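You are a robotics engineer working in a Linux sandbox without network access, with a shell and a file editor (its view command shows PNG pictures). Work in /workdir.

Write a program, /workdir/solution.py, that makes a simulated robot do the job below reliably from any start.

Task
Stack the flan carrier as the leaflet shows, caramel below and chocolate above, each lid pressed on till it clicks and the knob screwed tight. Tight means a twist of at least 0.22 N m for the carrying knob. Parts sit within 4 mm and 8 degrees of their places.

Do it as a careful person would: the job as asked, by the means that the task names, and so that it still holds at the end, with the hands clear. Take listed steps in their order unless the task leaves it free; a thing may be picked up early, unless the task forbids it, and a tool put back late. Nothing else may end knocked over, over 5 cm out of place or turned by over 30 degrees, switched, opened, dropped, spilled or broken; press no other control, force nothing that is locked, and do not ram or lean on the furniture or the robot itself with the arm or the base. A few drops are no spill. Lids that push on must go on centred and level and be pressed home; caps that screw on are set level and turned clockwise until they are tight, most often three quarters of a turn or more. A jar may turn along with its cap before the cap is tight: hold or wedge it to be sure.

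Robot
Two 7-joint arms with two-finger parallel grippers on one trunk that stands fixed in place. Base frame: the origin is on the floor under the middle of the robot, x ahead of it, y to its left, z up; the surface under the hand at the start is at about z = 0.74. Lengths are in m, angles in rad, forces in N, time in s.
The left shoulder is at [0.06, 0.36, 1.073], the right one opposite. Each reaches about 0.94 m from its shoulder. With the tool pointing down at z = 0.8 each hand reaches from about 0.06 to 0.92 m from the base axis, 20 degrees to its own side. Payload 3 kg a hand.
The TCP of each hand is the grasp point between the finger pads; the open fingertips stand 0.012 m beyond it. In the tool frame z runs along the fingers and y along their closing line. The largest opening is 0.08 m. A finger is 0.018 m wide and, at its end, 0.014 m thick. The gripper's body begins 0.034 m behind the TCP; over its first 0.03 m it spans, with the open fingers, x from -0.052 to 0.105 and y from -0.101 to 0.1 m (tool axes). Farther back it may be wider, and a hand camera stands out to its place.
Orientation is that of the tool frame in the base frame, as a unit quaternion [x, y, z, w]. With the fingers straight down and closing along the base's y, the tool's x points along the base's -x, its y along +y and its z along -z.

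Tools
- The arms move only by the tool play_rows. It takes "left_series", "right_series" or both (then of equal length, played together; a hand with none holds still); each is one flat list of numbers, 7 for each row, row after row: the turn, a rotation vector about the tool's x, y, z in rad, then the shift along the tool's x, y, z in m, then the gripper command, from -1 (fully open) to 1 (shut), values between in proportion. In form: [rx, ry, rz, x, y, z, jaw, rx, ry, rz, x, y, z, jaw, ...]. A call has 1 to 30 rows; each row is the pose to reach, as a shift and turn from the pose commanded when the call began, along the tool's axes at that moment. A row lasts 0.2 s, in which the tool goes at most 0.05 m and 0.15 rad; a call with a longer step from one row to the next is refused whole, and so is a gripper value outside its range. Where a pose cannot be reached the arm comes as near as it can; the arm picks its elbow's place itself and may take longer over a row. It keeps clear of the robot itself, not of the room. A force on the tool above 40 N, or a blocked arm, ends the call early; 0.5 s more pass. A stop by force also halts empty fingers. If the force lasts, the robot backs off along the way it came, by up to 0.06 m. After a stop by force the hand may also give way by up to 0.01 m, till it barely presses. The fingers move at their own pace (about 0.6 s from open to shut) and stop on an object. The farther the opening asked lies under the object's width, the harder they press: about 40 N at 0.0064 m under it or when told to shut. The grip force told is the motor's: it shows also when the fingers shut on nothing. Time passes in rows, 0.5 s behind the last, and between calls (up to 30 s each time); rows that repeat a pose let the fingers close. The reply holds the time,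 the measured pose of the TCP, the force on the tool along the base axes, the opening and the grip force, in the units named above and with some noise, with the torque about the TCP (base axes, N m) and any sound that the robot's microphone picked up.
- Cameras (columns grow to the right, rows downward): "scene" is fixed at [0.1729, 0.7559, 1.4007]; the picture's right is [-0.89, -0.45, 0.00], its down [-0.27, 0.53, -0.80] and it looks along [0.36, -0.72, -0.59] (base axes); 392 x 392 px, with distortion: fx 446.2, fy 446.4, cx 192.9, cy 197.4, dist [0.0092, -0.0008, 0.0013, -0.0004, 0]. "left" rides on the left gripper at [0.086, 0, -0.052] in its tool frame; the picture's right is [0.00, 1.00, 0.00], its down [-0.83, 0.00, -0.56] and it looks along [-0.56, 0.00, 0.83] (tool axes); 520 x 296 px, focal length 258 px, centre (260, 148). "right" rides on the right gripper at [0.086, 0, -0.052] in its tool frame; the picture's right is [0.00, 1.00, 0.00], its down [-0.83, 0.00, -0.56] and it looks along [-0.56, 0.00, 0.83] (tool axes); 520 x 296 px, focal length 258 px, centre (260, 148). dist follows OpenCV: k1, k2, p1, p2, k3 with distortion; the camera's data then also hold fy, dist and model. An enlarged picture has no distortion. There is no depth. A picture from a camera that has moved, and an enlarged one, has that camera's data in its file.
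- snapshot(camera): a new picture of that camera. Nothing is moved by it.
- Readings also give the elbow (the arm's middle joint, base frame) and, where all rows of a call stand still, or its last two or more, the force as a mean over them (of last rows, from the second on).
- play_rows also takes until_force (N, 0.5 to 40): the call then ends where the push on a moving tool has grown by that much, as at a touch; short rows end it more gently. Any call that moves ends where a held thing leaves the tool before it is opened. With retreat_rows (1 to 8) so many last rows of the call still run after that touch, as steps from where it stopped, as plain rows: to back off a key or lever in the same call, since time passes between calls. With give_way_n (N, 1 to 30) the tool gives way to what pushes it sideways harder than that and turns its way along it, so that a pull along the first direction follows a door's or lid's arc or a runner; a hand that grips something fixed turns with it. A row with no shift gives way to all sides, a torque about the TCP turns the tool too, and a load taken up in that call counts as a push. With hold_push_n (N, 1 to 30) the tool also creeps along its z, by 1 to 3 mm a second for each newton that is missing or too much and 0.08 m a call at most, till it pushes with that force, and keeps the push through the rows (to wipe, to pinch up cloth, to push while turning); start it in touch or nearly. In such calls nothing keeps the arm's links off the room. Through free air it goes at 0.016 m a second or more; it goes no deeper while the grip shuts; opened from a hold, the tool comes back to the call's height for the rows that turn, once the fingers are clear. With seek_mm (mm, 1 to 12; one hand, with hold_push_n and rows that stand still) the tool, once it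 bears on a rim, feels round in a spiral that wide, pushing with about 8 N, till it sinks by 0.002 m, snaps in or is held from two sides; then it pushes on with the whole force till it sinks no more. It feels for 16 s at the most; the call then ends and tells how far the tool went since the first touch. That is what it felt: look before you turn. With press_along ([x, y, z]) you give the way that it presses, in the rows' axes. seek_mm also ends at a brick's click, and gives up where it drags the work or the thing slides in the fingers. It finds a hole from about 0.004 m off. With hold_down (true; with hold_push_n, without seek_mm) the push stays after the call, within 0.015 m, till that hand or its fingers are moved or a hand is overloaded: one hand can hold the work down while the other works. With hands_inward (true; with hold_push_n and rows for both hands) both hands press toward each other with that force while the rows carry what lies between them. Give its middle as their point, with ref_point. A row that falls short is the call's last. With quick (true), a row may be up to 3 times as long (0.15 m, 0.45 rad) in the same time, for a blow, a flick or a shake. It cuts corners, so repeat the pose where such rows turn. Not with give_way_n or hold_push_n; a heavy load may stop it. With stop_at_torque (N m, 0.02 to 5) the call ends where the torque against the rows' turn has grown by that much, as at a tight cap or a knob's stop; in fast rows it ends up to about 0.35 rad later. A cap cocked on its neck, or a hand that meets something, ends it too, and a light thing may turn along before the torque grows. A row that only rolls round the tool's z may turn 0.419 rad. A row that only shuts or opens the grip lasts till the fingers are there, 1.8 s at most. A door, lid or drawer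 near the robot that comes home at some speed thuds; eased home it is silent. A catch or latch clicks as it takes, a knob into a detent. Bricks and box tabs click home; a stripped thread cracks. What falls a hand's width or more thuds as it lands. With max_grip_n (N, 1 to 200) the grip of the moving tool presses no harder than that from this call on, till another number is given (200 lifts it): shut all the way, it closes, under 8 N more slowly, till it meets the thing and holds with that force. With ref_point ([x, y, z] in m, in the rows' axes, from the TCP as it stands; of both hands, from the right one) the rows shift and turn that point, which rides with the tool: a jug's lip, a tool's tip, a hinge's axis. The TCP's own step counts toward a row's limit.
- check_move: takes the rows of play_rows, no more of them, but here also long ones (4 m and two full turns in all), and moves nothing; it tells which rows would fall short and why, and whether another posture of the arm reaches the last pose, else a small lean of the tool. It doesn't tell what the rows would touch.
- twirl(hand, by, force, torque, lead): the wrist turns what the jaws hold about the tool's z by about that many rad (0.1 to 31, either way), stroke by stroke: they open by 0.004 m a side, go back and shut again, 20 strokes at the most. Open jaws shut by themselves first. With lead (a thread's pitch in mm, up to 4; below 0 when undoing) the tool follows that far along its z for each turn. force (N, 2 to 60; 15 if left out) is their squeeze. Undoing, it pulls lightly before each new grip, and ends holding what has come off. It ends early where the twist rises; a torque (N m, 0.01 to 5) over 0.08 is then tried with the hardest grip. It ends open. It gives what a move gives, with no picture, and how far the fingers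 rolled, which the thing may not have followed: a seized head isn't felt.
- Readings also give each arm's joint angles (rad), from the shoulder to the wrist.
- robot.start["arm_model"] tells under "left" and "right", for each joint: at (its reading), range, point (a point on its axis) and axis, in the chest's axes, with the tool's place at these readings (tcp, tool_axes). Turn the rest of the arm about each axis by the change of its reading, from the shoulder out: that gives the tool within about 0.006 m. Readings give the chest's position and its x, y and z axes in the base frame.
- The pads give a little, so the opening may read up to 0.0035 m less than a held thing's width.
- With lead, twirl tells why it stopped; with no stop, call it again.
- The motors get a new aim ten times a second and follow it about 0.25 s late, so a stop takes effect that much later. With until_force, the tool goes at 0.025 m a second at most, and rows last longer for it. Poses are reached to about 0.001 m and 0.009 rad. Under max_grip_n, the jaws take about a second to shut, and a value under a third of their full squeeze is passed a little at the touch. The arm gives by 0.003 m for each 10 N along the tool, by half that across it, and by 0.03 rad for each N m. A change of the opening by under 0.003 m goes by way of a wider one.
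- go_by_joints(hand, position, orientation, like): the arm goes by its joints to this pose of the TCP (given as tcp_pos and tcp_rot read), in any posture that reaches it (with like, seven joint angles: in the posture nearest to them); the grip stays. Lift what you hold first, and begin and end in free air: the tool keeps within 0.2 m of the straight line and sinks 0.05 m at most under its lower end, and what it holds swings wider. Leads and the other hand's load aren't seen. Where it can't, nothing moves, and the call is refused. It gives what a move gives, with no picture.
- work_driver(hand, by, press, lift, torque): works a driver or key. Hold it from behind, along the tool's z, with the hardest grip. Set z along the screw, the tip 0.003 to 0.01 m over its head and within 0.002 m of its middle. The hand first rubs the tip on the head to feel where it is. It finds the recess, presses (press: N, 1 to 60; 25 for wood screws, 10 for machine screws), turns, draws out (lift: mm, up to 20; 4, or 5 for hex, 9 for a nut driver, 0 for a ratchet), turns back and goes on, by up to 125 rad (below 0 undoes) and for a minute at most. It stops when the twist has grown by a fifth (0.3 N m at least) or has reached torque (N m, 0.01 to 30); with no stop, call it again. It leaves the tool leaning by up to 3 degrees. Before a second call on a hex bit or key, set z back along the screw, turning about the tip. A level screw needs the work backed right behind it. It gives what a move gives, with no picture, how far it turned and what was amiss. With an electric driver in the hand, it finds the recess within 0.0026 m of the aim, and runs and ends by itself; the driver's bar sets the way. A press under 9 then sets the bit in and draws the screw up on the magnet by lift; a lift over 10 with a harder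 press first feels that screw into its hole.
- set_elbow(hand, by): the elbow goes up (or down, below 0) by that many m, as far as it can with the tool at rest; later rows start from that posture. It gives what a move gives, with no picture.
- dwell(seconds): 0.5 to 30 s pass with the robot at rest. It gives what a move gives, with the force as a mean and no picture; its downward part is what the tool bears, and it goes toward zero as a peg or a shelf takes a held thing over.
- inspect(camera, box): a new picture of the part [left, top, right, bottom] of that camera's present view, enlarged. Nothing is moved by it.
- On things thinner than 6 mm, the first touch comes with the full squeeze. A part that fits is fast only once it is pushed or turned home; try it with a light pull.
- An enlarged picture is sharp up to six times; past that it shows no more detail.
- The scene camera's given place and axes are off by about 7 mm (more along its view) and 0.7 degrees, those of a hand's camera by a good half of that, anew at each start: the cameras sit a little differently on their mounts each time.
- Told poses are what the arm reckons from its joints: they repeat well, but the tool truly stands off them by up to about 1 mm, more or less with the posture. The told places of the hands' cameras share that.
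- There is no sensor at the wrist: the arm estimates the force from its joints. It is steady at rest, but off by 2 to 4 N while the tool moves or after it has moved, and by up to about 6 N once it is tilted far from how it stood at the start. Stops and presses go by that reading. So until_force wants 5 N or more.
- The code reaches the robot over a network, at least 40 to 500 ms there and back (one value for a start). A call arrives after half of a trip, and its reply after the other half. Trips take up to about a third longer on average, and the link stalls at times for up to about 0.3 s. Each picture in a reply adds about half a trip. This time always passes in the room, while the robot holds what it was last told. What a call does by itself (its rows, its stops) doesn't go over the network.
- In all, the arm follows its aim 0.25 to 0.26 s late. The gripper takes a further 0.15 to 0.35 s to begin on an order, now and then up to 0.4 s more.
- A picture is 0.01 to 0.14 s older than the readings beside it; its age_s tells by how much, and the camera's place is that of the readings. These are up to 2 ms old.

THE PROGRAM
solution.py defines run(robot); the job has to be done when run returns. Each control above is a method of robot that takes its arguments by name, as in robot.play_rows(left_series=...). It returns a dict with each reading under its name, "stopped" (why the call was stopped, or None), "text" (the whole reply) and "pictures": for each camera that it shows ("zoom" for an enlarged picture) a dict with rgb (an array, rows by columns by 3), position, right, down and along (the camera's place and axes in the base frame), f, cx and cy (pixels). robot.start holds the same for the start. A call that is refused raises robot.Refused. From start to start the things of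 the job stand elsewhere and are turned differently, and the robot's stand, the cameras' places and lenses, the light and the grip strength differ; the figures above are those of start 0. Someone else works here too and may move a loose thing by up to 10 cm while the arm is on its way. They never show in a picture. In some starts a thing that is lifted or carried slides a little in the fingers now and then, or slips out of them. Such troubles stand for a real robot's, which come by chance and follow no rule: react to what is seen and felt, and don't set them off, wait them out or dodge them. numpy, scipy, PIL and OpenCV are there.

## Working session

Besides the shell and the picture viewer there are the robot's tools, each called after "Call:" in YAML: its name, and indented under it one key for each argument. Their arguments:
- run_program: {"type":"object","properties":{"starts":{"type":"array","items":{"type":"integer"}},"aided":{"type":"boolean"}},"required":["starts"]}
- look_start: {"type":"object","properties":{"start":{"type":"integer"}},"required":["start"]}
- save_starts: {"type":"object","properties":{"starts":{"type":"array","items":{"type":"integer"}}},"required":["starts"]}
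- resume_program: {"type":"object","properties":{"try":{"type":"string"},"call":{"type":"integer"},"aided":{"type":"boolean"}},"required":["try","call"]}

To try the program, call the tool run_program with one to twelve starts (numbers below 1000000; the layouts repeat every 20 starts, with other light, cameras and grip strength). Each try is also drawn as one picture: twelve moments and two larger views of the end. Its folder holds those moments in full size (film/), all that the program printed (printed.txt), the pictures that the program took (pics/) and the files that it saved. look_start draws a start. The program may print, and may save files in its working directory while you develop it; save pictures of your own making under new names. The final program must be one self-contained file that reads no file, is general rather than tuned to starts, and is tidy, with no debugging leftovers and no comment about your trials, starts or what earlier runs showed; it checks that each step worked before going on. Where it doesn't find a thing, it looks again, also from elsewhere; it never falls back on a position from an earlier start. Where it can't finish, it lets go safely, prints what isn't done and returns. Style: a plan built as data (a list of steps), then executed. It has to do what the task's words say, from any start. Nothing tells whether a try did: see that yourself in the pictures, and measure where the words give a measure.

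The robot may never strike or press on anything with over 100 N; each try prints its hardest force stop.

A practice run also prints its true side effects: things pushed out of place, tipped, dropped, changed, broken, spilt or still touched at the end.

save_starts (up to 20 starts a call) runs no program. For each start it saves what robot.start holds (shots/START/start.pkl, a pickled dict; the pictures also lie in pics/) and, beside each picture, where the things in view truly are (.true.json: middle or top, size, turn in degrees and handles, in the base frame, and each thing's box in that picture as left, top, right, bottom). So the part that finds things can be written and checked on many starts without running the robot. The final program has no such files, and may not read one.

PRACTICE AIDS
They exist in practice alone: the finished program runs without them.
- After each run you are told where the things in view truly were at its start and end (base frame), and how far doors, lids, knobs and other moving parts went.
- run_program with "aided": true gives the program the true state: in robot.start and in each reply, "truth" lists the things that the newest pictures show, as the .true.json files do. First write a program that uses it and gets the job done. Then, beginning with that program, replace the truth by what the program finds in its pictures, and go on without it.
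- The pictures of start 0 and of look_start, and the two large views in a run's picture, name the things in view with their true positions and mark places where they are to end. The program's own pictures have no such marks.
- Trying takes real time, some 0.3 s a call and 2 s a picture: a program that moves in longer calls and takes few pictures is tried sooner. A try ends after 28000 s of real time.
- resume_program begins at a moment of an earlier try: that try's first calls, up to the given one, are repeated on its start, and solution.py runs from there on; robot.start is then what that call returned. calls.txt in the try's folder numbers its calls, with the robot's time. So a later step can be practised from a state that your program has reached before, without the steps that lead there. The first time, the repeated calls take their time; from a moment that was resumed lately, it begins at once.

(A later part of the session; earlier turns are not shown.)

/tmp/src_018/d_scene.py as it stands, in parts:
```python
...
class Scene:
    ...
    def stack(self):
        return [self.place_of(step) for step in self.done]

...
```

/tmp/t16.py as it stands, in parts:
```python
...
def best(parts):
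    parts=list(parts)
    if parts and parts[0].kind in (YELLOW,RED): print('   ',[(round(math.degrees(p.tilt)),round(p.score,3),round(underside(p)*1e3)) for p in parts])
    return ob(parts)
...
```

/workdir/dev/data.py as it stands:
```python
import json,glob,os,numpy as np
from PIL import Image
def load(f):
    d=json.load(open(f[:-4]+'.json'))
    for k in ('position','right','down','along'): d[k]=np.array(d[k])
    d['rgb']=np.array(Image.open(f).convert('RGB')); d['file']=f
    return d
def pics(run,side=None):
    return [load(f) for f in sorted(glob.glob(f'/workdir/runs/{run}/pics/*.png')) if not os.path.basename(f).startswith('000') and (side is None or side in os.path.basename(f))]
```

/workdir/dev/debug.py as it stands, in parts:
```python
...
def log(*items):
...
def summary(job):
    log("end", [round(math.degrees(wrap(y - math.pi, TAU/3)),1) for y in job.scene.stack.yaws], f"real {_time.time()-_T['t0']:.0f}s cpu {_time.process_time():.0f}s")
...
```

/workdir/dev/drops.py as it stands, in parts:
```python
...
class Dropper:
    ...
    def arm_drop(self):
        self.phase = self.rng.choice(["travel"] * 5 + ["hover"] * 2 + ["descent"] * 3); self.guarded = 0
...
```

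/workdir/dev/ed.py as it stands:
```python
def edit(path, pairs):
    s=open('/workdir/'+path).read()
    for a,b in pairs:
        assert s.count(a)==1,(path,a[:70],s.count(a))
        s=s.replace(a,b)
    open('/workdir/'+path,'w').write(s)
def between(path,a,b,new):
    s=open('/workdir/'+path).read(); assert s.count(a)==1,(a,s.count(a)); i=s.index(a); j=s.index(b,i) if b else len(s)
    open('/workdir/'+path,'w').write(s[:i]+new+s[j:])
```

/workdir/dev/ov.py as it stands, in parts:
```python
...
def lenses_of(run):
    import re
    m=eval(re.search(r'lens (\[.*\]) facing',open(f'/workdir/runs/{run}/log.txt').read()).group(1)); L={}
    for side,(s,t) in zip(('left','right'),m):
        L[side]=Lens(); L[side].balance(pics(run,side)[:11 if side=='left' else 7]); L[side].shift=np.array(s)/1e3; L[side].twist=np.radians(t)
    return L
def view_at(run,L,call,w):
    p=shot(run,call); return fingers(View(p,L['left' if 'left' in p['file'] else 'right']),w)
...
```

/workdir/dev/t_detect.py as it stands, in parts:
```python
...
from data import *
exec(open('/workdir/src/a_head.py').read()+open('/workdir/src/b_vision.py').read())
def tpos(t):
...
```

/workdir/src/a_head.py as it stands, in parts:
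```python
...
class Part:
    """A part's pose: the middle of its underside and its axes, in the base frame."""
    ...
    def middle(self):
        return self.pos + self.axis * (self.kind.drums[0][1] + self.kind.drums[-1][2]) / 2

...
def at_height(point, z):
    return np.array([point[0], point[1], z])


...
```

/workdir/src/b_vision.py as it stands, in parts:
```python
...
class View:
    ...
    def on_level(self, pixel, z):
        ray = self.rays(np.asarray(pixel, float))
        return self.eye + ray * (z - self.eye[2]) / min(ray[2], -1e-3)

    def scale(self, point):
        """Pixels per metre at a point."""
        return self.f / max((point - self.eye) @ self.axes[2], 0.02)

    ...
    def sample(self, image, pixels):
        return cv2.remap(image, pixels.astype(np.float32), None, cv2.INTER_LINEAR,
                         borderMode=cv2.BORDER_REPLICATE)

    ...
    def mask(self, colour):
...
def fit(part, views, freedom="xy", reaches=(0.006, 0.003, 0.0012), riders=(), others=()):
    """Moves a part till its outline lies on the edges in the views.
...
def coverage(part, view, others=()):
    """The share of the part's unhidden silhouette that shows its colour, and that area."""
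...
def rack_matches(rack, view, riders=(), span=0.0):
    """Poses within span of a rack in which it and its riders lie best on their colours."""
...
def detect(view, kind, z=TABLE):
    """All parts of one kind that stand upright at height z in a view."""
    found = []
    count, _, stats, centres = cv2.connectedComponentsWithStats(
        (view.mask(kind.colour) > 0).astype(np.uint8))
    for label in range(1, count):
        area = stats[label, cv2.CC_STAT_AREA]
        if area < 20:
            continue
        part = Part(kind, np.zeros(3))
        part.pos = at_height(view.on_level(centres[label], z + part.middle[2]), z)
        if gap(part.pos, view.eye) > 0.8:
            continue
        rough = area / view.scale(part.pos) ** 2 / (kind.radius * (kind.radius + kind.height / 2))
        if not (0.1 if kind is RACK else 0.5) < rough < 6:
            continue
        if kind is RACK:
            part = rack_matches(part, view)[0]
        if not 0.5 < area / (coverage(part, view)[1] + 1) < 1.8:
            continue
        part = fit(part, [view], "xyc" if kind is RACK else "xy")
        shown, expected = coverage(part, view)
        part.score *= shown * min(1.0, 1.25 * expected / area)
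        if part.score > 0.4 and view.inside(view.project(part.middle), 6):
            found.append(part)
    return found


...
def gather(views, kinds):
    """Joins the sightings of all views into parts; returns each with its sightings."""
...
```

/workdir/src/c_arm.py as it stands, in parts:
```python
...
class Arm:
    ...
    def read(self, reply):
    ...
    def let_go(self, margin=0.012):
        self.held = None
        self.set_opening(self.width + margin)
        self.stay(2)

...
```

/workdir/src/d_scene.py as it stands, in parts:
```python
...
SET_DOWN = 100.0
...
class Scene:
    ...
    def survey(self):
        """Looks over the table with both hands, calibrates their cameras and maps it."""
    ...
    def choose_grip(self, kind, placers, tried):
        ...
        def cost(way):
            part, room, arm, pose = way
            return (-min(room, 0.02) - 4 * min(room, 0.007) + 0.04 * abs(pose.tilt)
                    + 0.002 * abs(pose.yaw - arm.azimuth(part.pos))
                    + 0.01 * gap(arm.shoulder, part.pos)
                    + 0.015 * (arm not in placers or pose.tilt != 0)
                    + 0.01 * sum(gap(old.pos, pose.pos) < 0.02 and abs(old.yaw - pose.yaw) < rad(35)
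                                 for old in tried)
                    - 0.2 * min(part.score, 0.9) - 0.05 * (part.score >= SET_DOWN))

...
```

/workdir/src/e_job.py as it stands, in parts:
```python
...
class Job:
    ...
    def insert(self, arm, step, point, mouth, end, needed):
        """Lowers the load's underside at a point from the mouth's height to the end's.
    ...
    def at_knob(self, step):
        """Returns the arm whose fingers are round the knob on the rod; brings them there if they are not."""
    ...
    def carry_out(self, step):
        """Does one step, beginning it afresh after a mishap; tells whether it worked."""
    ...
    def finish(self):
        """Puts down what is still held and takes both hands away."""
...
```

View /tmp/m.png

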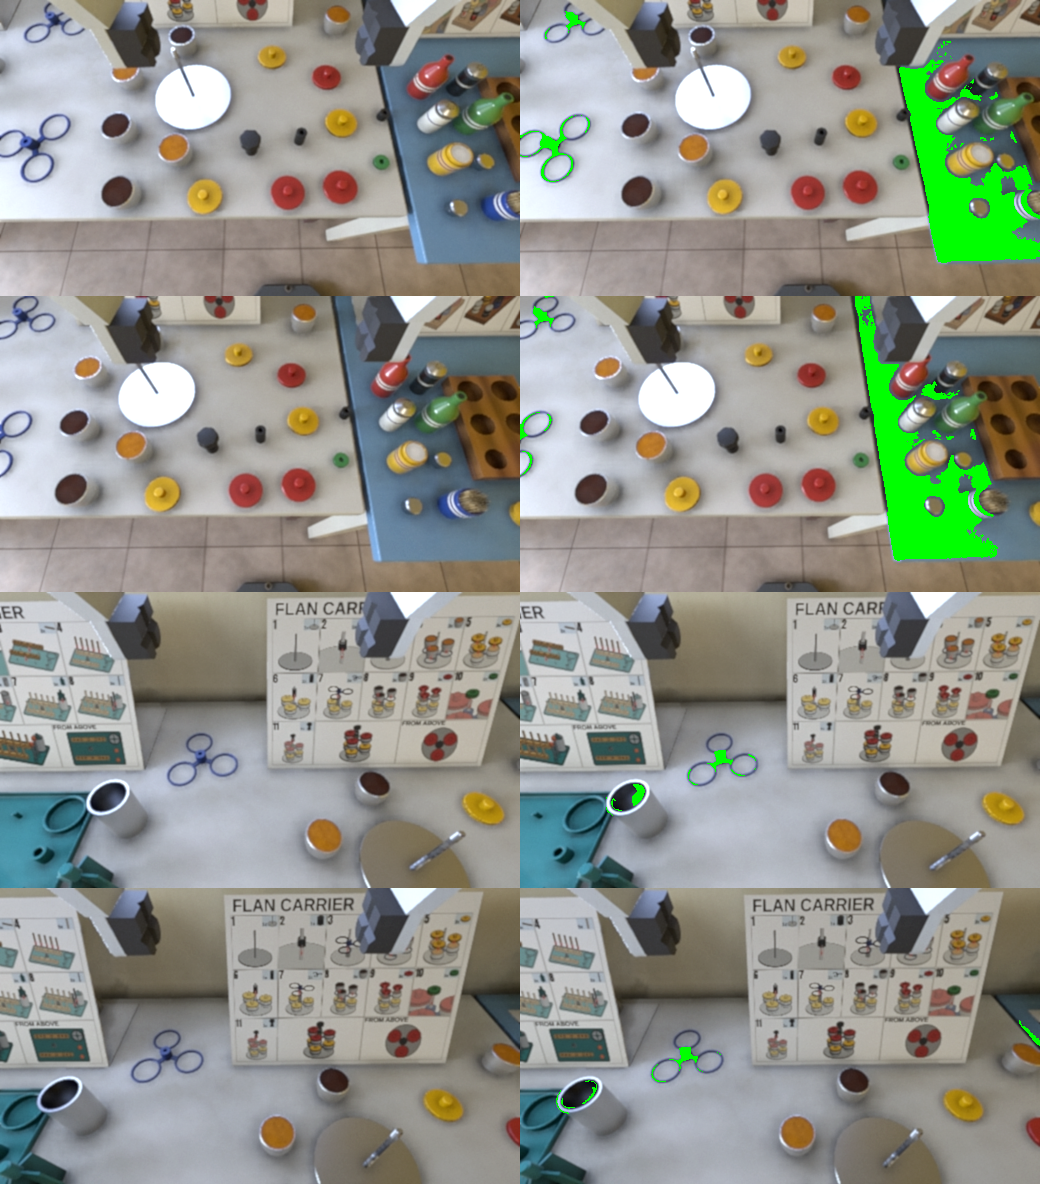

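```bash
cd /workdir && cat > /tmp/t.py <<'E'
exec(open('/workdir/dev/ov.py').read())
run='026_start14'; L=lenses_of(run); ims=[]
for c in (25,27,33,35,37,39):
    view=view_at(run,L,c,0.08); kind=RACK; z=TABLE
    count, _, stats, centres = cv2.connectedComponentsWithStats((view.mask(kind.colour) > 0).astype(np.uint8))
    for label in range(1, count):
        area = stats[label, cv2.CC_STAT_AREA]
        if area<20: continue
        part = Part(kind, np.zeros(3))
        part.pos = at_height(view.on_level(centres[label], z + part.middle[2]), z)
        rough = area / view.scale(part.pos) ** 2 / (kind.radius * (kind.radius + kind.height / 2))
        if not 0.05<rough<6: continue
        p0=part.pos
        part = rack_matches(part, view)[0]
        a=coverage(part,view); f=fit(part,[view],'xyc'); b=coverage(f,view)
        p2=rack_matches(part, view,(),0.04)[0]; f2=fit(p2,[view],'xyc'); b2=coverage(f2,view)
        print(c,p0.round(3),f'area {area} rough {rough:.2f} ratio {area/(a[1]+1):.2f} fit {f.score:.2f} shown {b[0]:.2f} | {f2.pos.round(3)} {f2.score:.2f} {b2[0]:.2f} ratio {area/(b2[1]+1):.2f}')
E
python /tmp/t.py; ls dev shots | head -60
```

```text
25 [ 0.444 -0.219  0.74 ] area 11321 rough 5.16 ratio 11.28 fit 0.07 shown 0.87 | [ 0.41  -0.209  0.74 ] 0.08 0.90 ratio 10.12
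25 [0.525 0.514 0.74 ] area 506 rough 0.27 ratio 0.60 fit 0.93 shown 0.63 | [0.537 0.523 0.74 ] 0.93 0.63 ratio 0.63
25 [0.848 0.571 0.74 ] area 182 rough 0.15 ratio 0.35 fit 0.70 shown 0.33 | [0.849 0.565 0.74 ] 0.21 0.22 ratio 0.38
27 [ 0.462 -0.218  0.74 ] area 11828 rough 5.59 ratio 12.63 fit 0.07 shown 0.83 | [ 0.426 -0.262  0.74 ] 0.08 0.86 ratio 11.35
27 [0.562 0.507 0.74 ] area 96 rough 0.05 ratio 0.16 fit 0.15 shown 0.15 | [0.54  0.527 0.74 ] 0.91 0.33 ratio 0.32
27 [ 0.632 -0.289  0.74 ] area 277 rough 0.17 ratio 0.40 fit 0.14 shown 0.21 | [ 0.622 -0.269  0.74 ] 0.14 0.34 ratio 0.41
27 [0.848 0.57  0.74 ] area 197 rough 0.16 ratio 0.39 fit 0.92 shown 0.34 | [0.841 0.559 0.74 ] 0.18 0.22 ratio 0.35
33 [0.769 0.712 0.74 ] area 182 rough 0.09 ratio 0.21 fit 0.10 shown 0.15 | [0.772 0.712 0.74 ] 0.09 0.16 ratio 0.22
33 [0.848 0.575 0.74 ] area 210 rough 0.13 ratio 0.35 fit 0.93 shown 0.37 | [0.852 0.574 0.74 ] 0.93 0.37 ratio 0.35
35 [0.847 0.575 0.74 ] area 214 rough 0.13 ratio 0.33 fit 0.93 shown 0.34 | [0.853 0.574 0.74 ] 0.93 0.34 ratio 0.34
35 [ 0.894 -0.149  0.74 ] area 107 rough 0.07 ratio 0.23 fit 0.13 shown 0.14 | [ 0.872 -0.198  0.74 ] 0.21 0.42 ratio 1.32
37 [0.534 0.494 0.74 ] area 1127 rough 0.27 ratio 0.69 fit 0.42 shown 0.44 | [0.537 0.524 0.74 ] 0.89 0.88 ratio 1.11
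37 [ 0.714 -0.166  0.74 ] area 2848 rough 1.17 ratio 3.04 fit 0.08 shown 0.59 | [ 0.664 -0.166  0.74 ] 0.07 0.62 ratio 2.89
37 [0.844 0.571 0.74 ] area 293 rough 0.17 ratio 0.45 fit 0.80 shown 0.42 | [0.852 0.573 0.74 ] 0.80 0.42 ratio 0.47
39 [0.545 0.504 0.74 ] area 475 rough 0.19 ratio 0.57 fit 0.41 shown 0.25 | [0.537 0.523 0.74 ] 0.92 0.56 ratio 0.58
dev:
build.py
cases.py
data.py
debug.py
drops.py
ed.py
lib0.py
lib1.py
mont.py
ov.py
show.py
show2.py
t_cloud.py
t_col.py
t_detect.py
t_joint.py
t_ld.py
t_ov1.py
t_ov2.py
t_ov3.py
t_ov4.py
t_st.py
t_stereo.py
t_stray.py
truth.py
turns.py

shots:
0
1
10
11
12
13
14
15
16
17
18
19
2
3
4
5
6
7
8
9
```

```bash
cd /workdir && python - <<'E'
import sys; sys.path.insert(0,'dev')
from ed import edit
edit('src/b_vision.py',[("""        if not (0.1 if kind is RACK else 0.5) < rough < 6:
            continue
        if kind is RACK:
            part = rack_matches(part, view)[0]
        if not 0.5 < area / (coverage(part, view)[1] + 1) < 1.8:
            continue
        part = fit(part, [view], "xyc" if kind is RACK else "xy")
        shown, expected = coverage(part, view)
        part.score *= shown * min(1.0, 1.25 * expected / area)
""","""        if kind is RACK and 0.08 < rough < 1.5:
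            part = best(fit(rack_matches(part, view, span=span)[0], [view], "xyc") for span in (0, 0.04))
            part.score *= min(1.0, 2.5 * coverage(part, view)[0])
        elif kind is not RACK and 0.5 < rough < 6 and 0.5 < area / (coverage(part, view)[1] + 1) < 1.8:
            part = fit(part, [view])
            shown, expected = coverage(part, view)
            part.score *= shown * min(1.0, 1.25 * expected / area)
""")])
edit('src/d_scene.py',[("""                    - 0.2 * min(part.score, 0.9) - 0.05 * (part.score >= SET_DOWN))""",
"""                    - 0.2 * min(part.score, 0.9) - 0.01 * min(part.score, 3) - 0.05 * (part.score >= SET_DOWN))""")])
E
cat > /tmp/t.py <<'E'
exec(open('/workdir/dev/ov.py').read())
import time,sys
for run in sorted(_g.glob('/workdir/runs/02[46]_*'))[int(sys.argv[1])::2]:
    run=run.split('/')[-1]
    L=lenses_of(run); t=time.time()
    calls=[int(l.split()[0]) for l in open(f'/workdir/runs/{run}/calls.txt') if 'snapshot' in l][:18]
    views=[view_at(run,L,c,0.08) for c in calls]
    g=gather(views,[RACK])
    print(run,[(p.pos[:2].round(3).tolist(),round(float(p.score),2),len(s)) for p,s in g],f'{time.time()-t:.0f}s',flush=True)
E
python /tmp/t.py 0 > /tmp/o0 & python /tmp/t.py 1 > /tmp/o1; wait; cat /tmp/o0 /tmp/o1
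```

```text
024_start14 [([0.853, 0.573], 3.86, 8), ([0.537, 0.523], 3.07, 4)] 2s
024_start25 [([0.735, 0.397], 5.76, 7), ([0.545, 0.365], 5.14, 6)] 2s
024_start29 [([0.776, 0.491], 6.61, 8), ([0.494, 0.483], 4.27, 5)] 2s
024_start31 [([0.66, 0.385], 8.15, 10), ([0.478, 0.391], 5.09, 6)] 3s
024_start33 [([0.497, 0.411], 4.93, 6), ([0.75, 0.392], 4.25, 7)] 2s
024_start36 [([0.601, 0.436], 5.21, 6), ([0.399, 0.453], 2.59, 3)] 1s
026_start14 [([0.852, 0.574], 3.7, 8), ([0.537, 0.523], 3.07, 4)] 2s
026_start35 [([0.613, 0.42], 4.99, 6), ([0.405, 0.484], 2.5, 3)] 1s
024_start23 [([0.654, 0.483], 4.43, 9), ([0.432, 0.466], 3.83, 5)] 2s
024_start26 [([0.71, 0.392], 7.33, 9), ([0.436, 0.355], 5.24, 6), ([0.686, 0.35], 0.09, 1)] 2s
024_start30 [([0.714, 0.394], 7.51, 9), ([0.49, 0.45], 4.9, 6)] 2s
024_start32 [([0.604, 0.338], 5.24, 6), ([0.425, 0.373], 5.2, 6)] 2s
024_start35 [([0.613, 0.421], 5.01, 6), ([0.405, 0.484], 2.47, 3)] 2s
024_start38 [([0.584, 0.381], 5.21, 6), ([0.411, 0.377], 4.35, 5)] 2s
026_start32 [([0.604, 0.338], 5.26, 6), ([0.425, 0.373], 4.3, 5)] 2s
026_start38 [([0.584, 0.381], 5.15, 6), ([0.411, 0.377], 4.33, 5)] 2s
```

```bash
cd /workdir && cat dev/drops.py dev/build.py; ls exp; cat exp/e5.py | head -70; grep -h -A3 "SLIP" runs/0[12]*/log.txt | cut -c1-220 | head -40
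```

```text
# ---- practice only: lets parts fall on purpose
import random as _r
class Dropper:
    def __init__(self, robot):
        self._robot, self.job, self.phase = robot, None, None
        self.rng = _r.Random(int(abs(sum(robot.start["pictures"]["scene"]["rgb"].ravel()[::97].astype(int)))))
    def __getattr__(self, name): return getattr(self._robot, name)
    def arm_drop(self):
        self.phase = self.rng.choice(["travel"] * 5 + ["hover"] * 2 + ["descent"] * 3); self.guarded = 0
    def play_rows(self, **kw):
        key = "left_series" if "left_series" in kw else "right_series"
        arm = self.job.scene.arms[key[0] == "r"]; rows = np.reshape(kw[key], (-1, 7)); k = None
        if self.phase and arm.held and arm.lean == 0:
            if "until_force" in kw:
                self.guarded += 1
                if self.phase == "hover": k = 0
                if self.phase == "descent" and self.guarded == 2: k = self.rng.randrange(0, max(1, int(len(rows) * 0.6)))
            elif self.phase == "travel" and len(rows) > 6: k = self.rng.randrange(2, len(rows) - 3)
        if k is None: return self._robot.play_rows(**kw)
        log("DROP", self.phase, k, len(rows), arm.held.kind.name); moving = self.phase == "travel"; self.phase = None
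        wide = max(-1.0, 1 - (arm.width + 0.012) / 0.04)
        if moving:
            rows = rows[:k + 3].copy(); rows[k:, 6] = wide
            self._robot.play_rows(**{key: rows.ravel().tolist()})
        else:
            if k: self._robot.play_rows(**{**kw, key: rows[:k].ravel().tolist()}); _T["calls"] += 1
            self._robot.play_rows(**{key: [0, 0, 0, 0, 0, 0, wide] * 3})
        _T["calls"] += 1
        return self._robot.play_rows(**{key: [0, 0, 0, 0, 0, 0, max(wide, 1 - (arm.held.kind.grip_width - 0.011) / 0.04)] * 3})
import sys,glob,re
final='final' in sys.argv
text='\n'.join(open(f).read().rstrip('\n')+'\n\n' for f in sorted(glob.glob('/workdir/src/*.py'))).rstrip('\n')+'\n'
if final:
    text=''.join(l for l in text.splitlines(True) if not l.rstrip().endswith('#D'))
    text=re.sub(r'traced\((self\.robot\.\w+\([^()]*\))\)',r'\1',text)
else: text+=open('/workdir/dev/debug.py').read()
open('/workdir/solution.py','w').write(text); compile(text,'solution.py','exec'); print(len(text.splitlines()),'lines')
common.py
e1.py
e2.py
e3.py
e4.py
e5.py

def run(robot):
    robot = Dropper(robot); job = robot.job = Job(robot); scene = job.scene
    scene.survey()
    hover = job.hover; want = [False]
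    def hover2(*a):
        if want[0]: robot.arm_drop(); want[0] = False
        return hover(*a)
    job.hover = hover2
    def find(kind, placers, tried):
        for n, _ in enumerate(chain([None], scene.search(job.last_seen))):
            choice = scene.choose_grip(kind, placers, tried)
            if choice: return choice
            if n > 2: raise Trouble("not found")
    job.find = find
    missing = set()
    for step in PLAN:
        if step.action in ("align", "tighten") or (step.action == "press" and (step.tier, step.ring) in missing): continue
        want[0] = robot.rng.random() < {SHORT: .3, RACK: .25, LONG: .45, WASHER: 1, KNOB: 1}.get(step.kind, .45)
        done = False
        for attempt in range(3):
            log("==", step.action, step.kind.name, step.ring)
            try:
                if step.action == "screw":
                    arm = job.fetch(step); job.hover(arm, step, ROD_TOP + 0.025)
                    job.insert(arm, step, scene.stack.base.pos, ROD_TOP, TABLE + step.height, ROD_TOP - 0.006); arm.let_go()
                else: getattr(job, step.action)(step)
                done = True; break
            except Astray as m:
                log("TROUBLE", m); part = m.part
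                arm = min(scene.arms, key=lambda arm: gap(arm.pos, part.pos)); yaw = arm.pose.yaw; first = _T["calls"]; seen = {}
                try:
                    for a in (0, 70, -70):
                        pose = Pose(at_height(part.pos, 1.03) - 0.06 * heading(yaw + rad(a)), yaw + rad(a))
                        if arm.reaches(pose):
                            scene.travel(arm, pose); view = arm.look(); log("VIEW", arm.side, arm.width)
                            scene.notice(view)
                            for t in _T["truth"]: seen[t["name"], tuple(t["centre"])] = t["tilt"]
                    word = part.kind.name.split()[-1] if "lid" in part.kind.name else part.kind.name.split()[0]
                    log("LANDED", part, "base", scene.stack.base.pos, [len(scene.stack.steps)], np.array(scene.stack.yaws), [(k[0], k[1], t) for k, t in seen.items() if (word in k[0] and gap(k[1], part.pos) < 0.1) or t > 6])
                    job.last_seen = part.pos
                    if step.action != "screw" and gap(part.pos, scene.stack.place_of(step).pos) < 0.02 and job.confirm(arm, step):
                        log("INPLACE"); done = True; break
                except (Trouble, robot.Refused) as t: log("TROUBLE", t)
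                if not any(p.kind is step.kind and p.score > 0.6 for p in scene.loose): break
            except (Trouble, robot.Refused) as t:
                log("TROUBLE", t)
                if "not found" in str(t): break
        robot.phase = None
        if not done:
            log("SKIPPED"); missing.add((step.tier, step.ring))
            if any(a.held for a in scene.arms): break
            if step.kind in (SHORT, RACK, LONG):
                for kind in (KNOB, LONG, WASHER, RED, CHOCOLATE, RACK):
                    try:
                        arm = job.pick(kind, scene.arms); goal = arm.pose_for(at_height(scene.stack.base.pos, 0.9), 0.0)
                        robot.phase = "travel"; scene.travel(arm, goal); job.set_down(arm, scene.arms)
                    except Astray as m:
                        part = m.part; yaw = arm.pose.yaw; seen = {}
                        for a in (0, 70, -70):
                            pose = Pose(at_height(part.pos, 1.03) - 0.06 * heading(yaw + rad(a)), yaw + rad(a))
                            if arm.reaches(pose):
                                scene.travel(arm, pose); view = arm.look(); log("VIEW", arm.side, arm.width)
                                for t in _T["truth"]: seen[t["name"], tuple(t["centre"])] = t["tilt"]
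                        word = part.kind.name.split()[-1] if "lid" in part.kind.name else part.kind.name.split()[0]
                        log("LANDED", part, "base", scene.stack.base.pos, [len(scene.stack.steps)], np.array(scene.stack.yaws), [(k[0], k[1], t) for k, t in seen.items() if (word in k[0] and gap(k[1], part.pos) < 0.1) or t > 6])
                    except (Trouble, robot.Refused) as t: log("TROUBLE", t)
                break
    for arm in scene.arms: scene.park(arm)
[340 770 1022] SLIP left chocolate cup@0.5307,0.3044,0.9337 s0.86 [0.5318, 0.3044, 0.97] stopped in row 10 (left hand): the held thing left the tool; the commanded pose is now the measured one
[341 772 1024] TROUBLE the chocolate cup slipped out of the fingers
[341 772 1024] == seat chocolate cup 0
[343 776 1029]    new short spacer@0.4153,0.6275 s0.43
--
[109 214 418] SLIP left caramel cup@0.4654,0.2466,0.9327 s0.93 [0.4659, 0.2466, 0.9698] stopped in row 7 (left hand): the held thing left the tool; the commanded pose is now the measured one
[110 215 419] TROUBLE the caramel cup slipped out of the fingers
[110 215 419] == seat caramel cup 1
[112 219 423]    new short spacer@0.3833,0.0909 s0.50
--
[76 168 306] SLIP left rack@0.5912,0.0793,0.9011 s0.69 y0.3 [0.5916, 0.0787, 0.9215] None
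[77 169 308] TROUBLE the rack slipped out of the fingers
[79 172 312] VIEW left 0.0336
[81 177 319] VIEW left 0.0336
--
[122 265 448] SLIP left caramel cup@0.5922,0.1190,0.9332 s1.00 [0.593, 0.1182, 0.9703] None
[123 267 450] TROUBLE the caramel cup slipped out of the fingers
[125 269 453] VIEW left 0.066
[125 269 454]    new short spacer@0.5398,-0.0613 s0.42
--
[167 336 567] SLIP left yellow lid@0.5856,0.1616,0.8403 s1.00 [0.5862, 0.1612, 0.8627] None
[168 338 568] TROUBLE the yellow lid slipped out of the fingers
[170 340 572] VIEW left 0.0285
[170 340 572]    new short spacer@1.0668,0.1372 s0.43
--
[280 548 902] SLIP left chocolate cup@0.5779,0.1623,0.8292 s1.00 [0.5785, 0.1615, 0.8643] None
[281 549 904] TROUBLE the chocolate cup slipped out of the fingers
[283 552 909] VIEW left 0.0659
[283 552 910]    new short spacer@0.4127,0.5805 s0.40
--
[302 590 991] SLIP right chocolate cup@0.5212,0.0973,0.8964 s0.86 T(-1.8,1.3,-0.6)tilt1 [0.5221, 0.097, 0.935] None
[303 591 1000] TROUBLE the chocolate cup slipped out of the fingers
[305 594 1017] VIEW right 0.0663
[307 598 1050] VIEW right 0.0663
--
[381 730 1401] SLIP right red lid@0.6283,0.0891,0.9157 s0.87 [0.6295, 0.0895, 0.9388] None
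[382 731 1403] TROUBLE the red lid slipped out of the fingers
[384 734 1406] VIEW right 0.0285
[384 734 1406]    new red lid@0.6502,0.0417 s0.98
--
```

```bash
cd /workdir && cat > exp/e6.py <<'E'

def run(robot):
    robot = Dropper(robot); job = robot.job = Job(robot); scene = job.scene
    scene.survey()
    hover = job.hover; want = [False]
    def hover2(*a):
        if want[0]: robot.arm_drop(); want[0] = False
        return hover(*a)
    job.hover = hover2
    steps = [s for s in PLAN if s.action in ("thread", "seat", "press", "start")]
    chosen = robot.rng.sample(steps, 3) + robot.rng.sample([s for s in steps if s.kind in (SHORT, LONG, KNOB, WASHER)], 1)
    for step in PLAN:
        if step.action == "align": continue
        if step.action == "screw":
            arm = job.at_knob(step); log("at knob", arm.pos, scene.stack.base); arm.let_go(); break
        want[0] = step in chosen
        ok = job.carry_out(step); robot.phase = None
        if not ok:
            print("FAILED", step.action, step.kind.name); break
    job.finish(); summary(job)
E
python dev/build.py && cat dev/drops.py exp/e6.py >> solution.py && python -c "compile(open('/workdir/solution.py').read(),'s','exec')"
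```

```text
1843 lines
```

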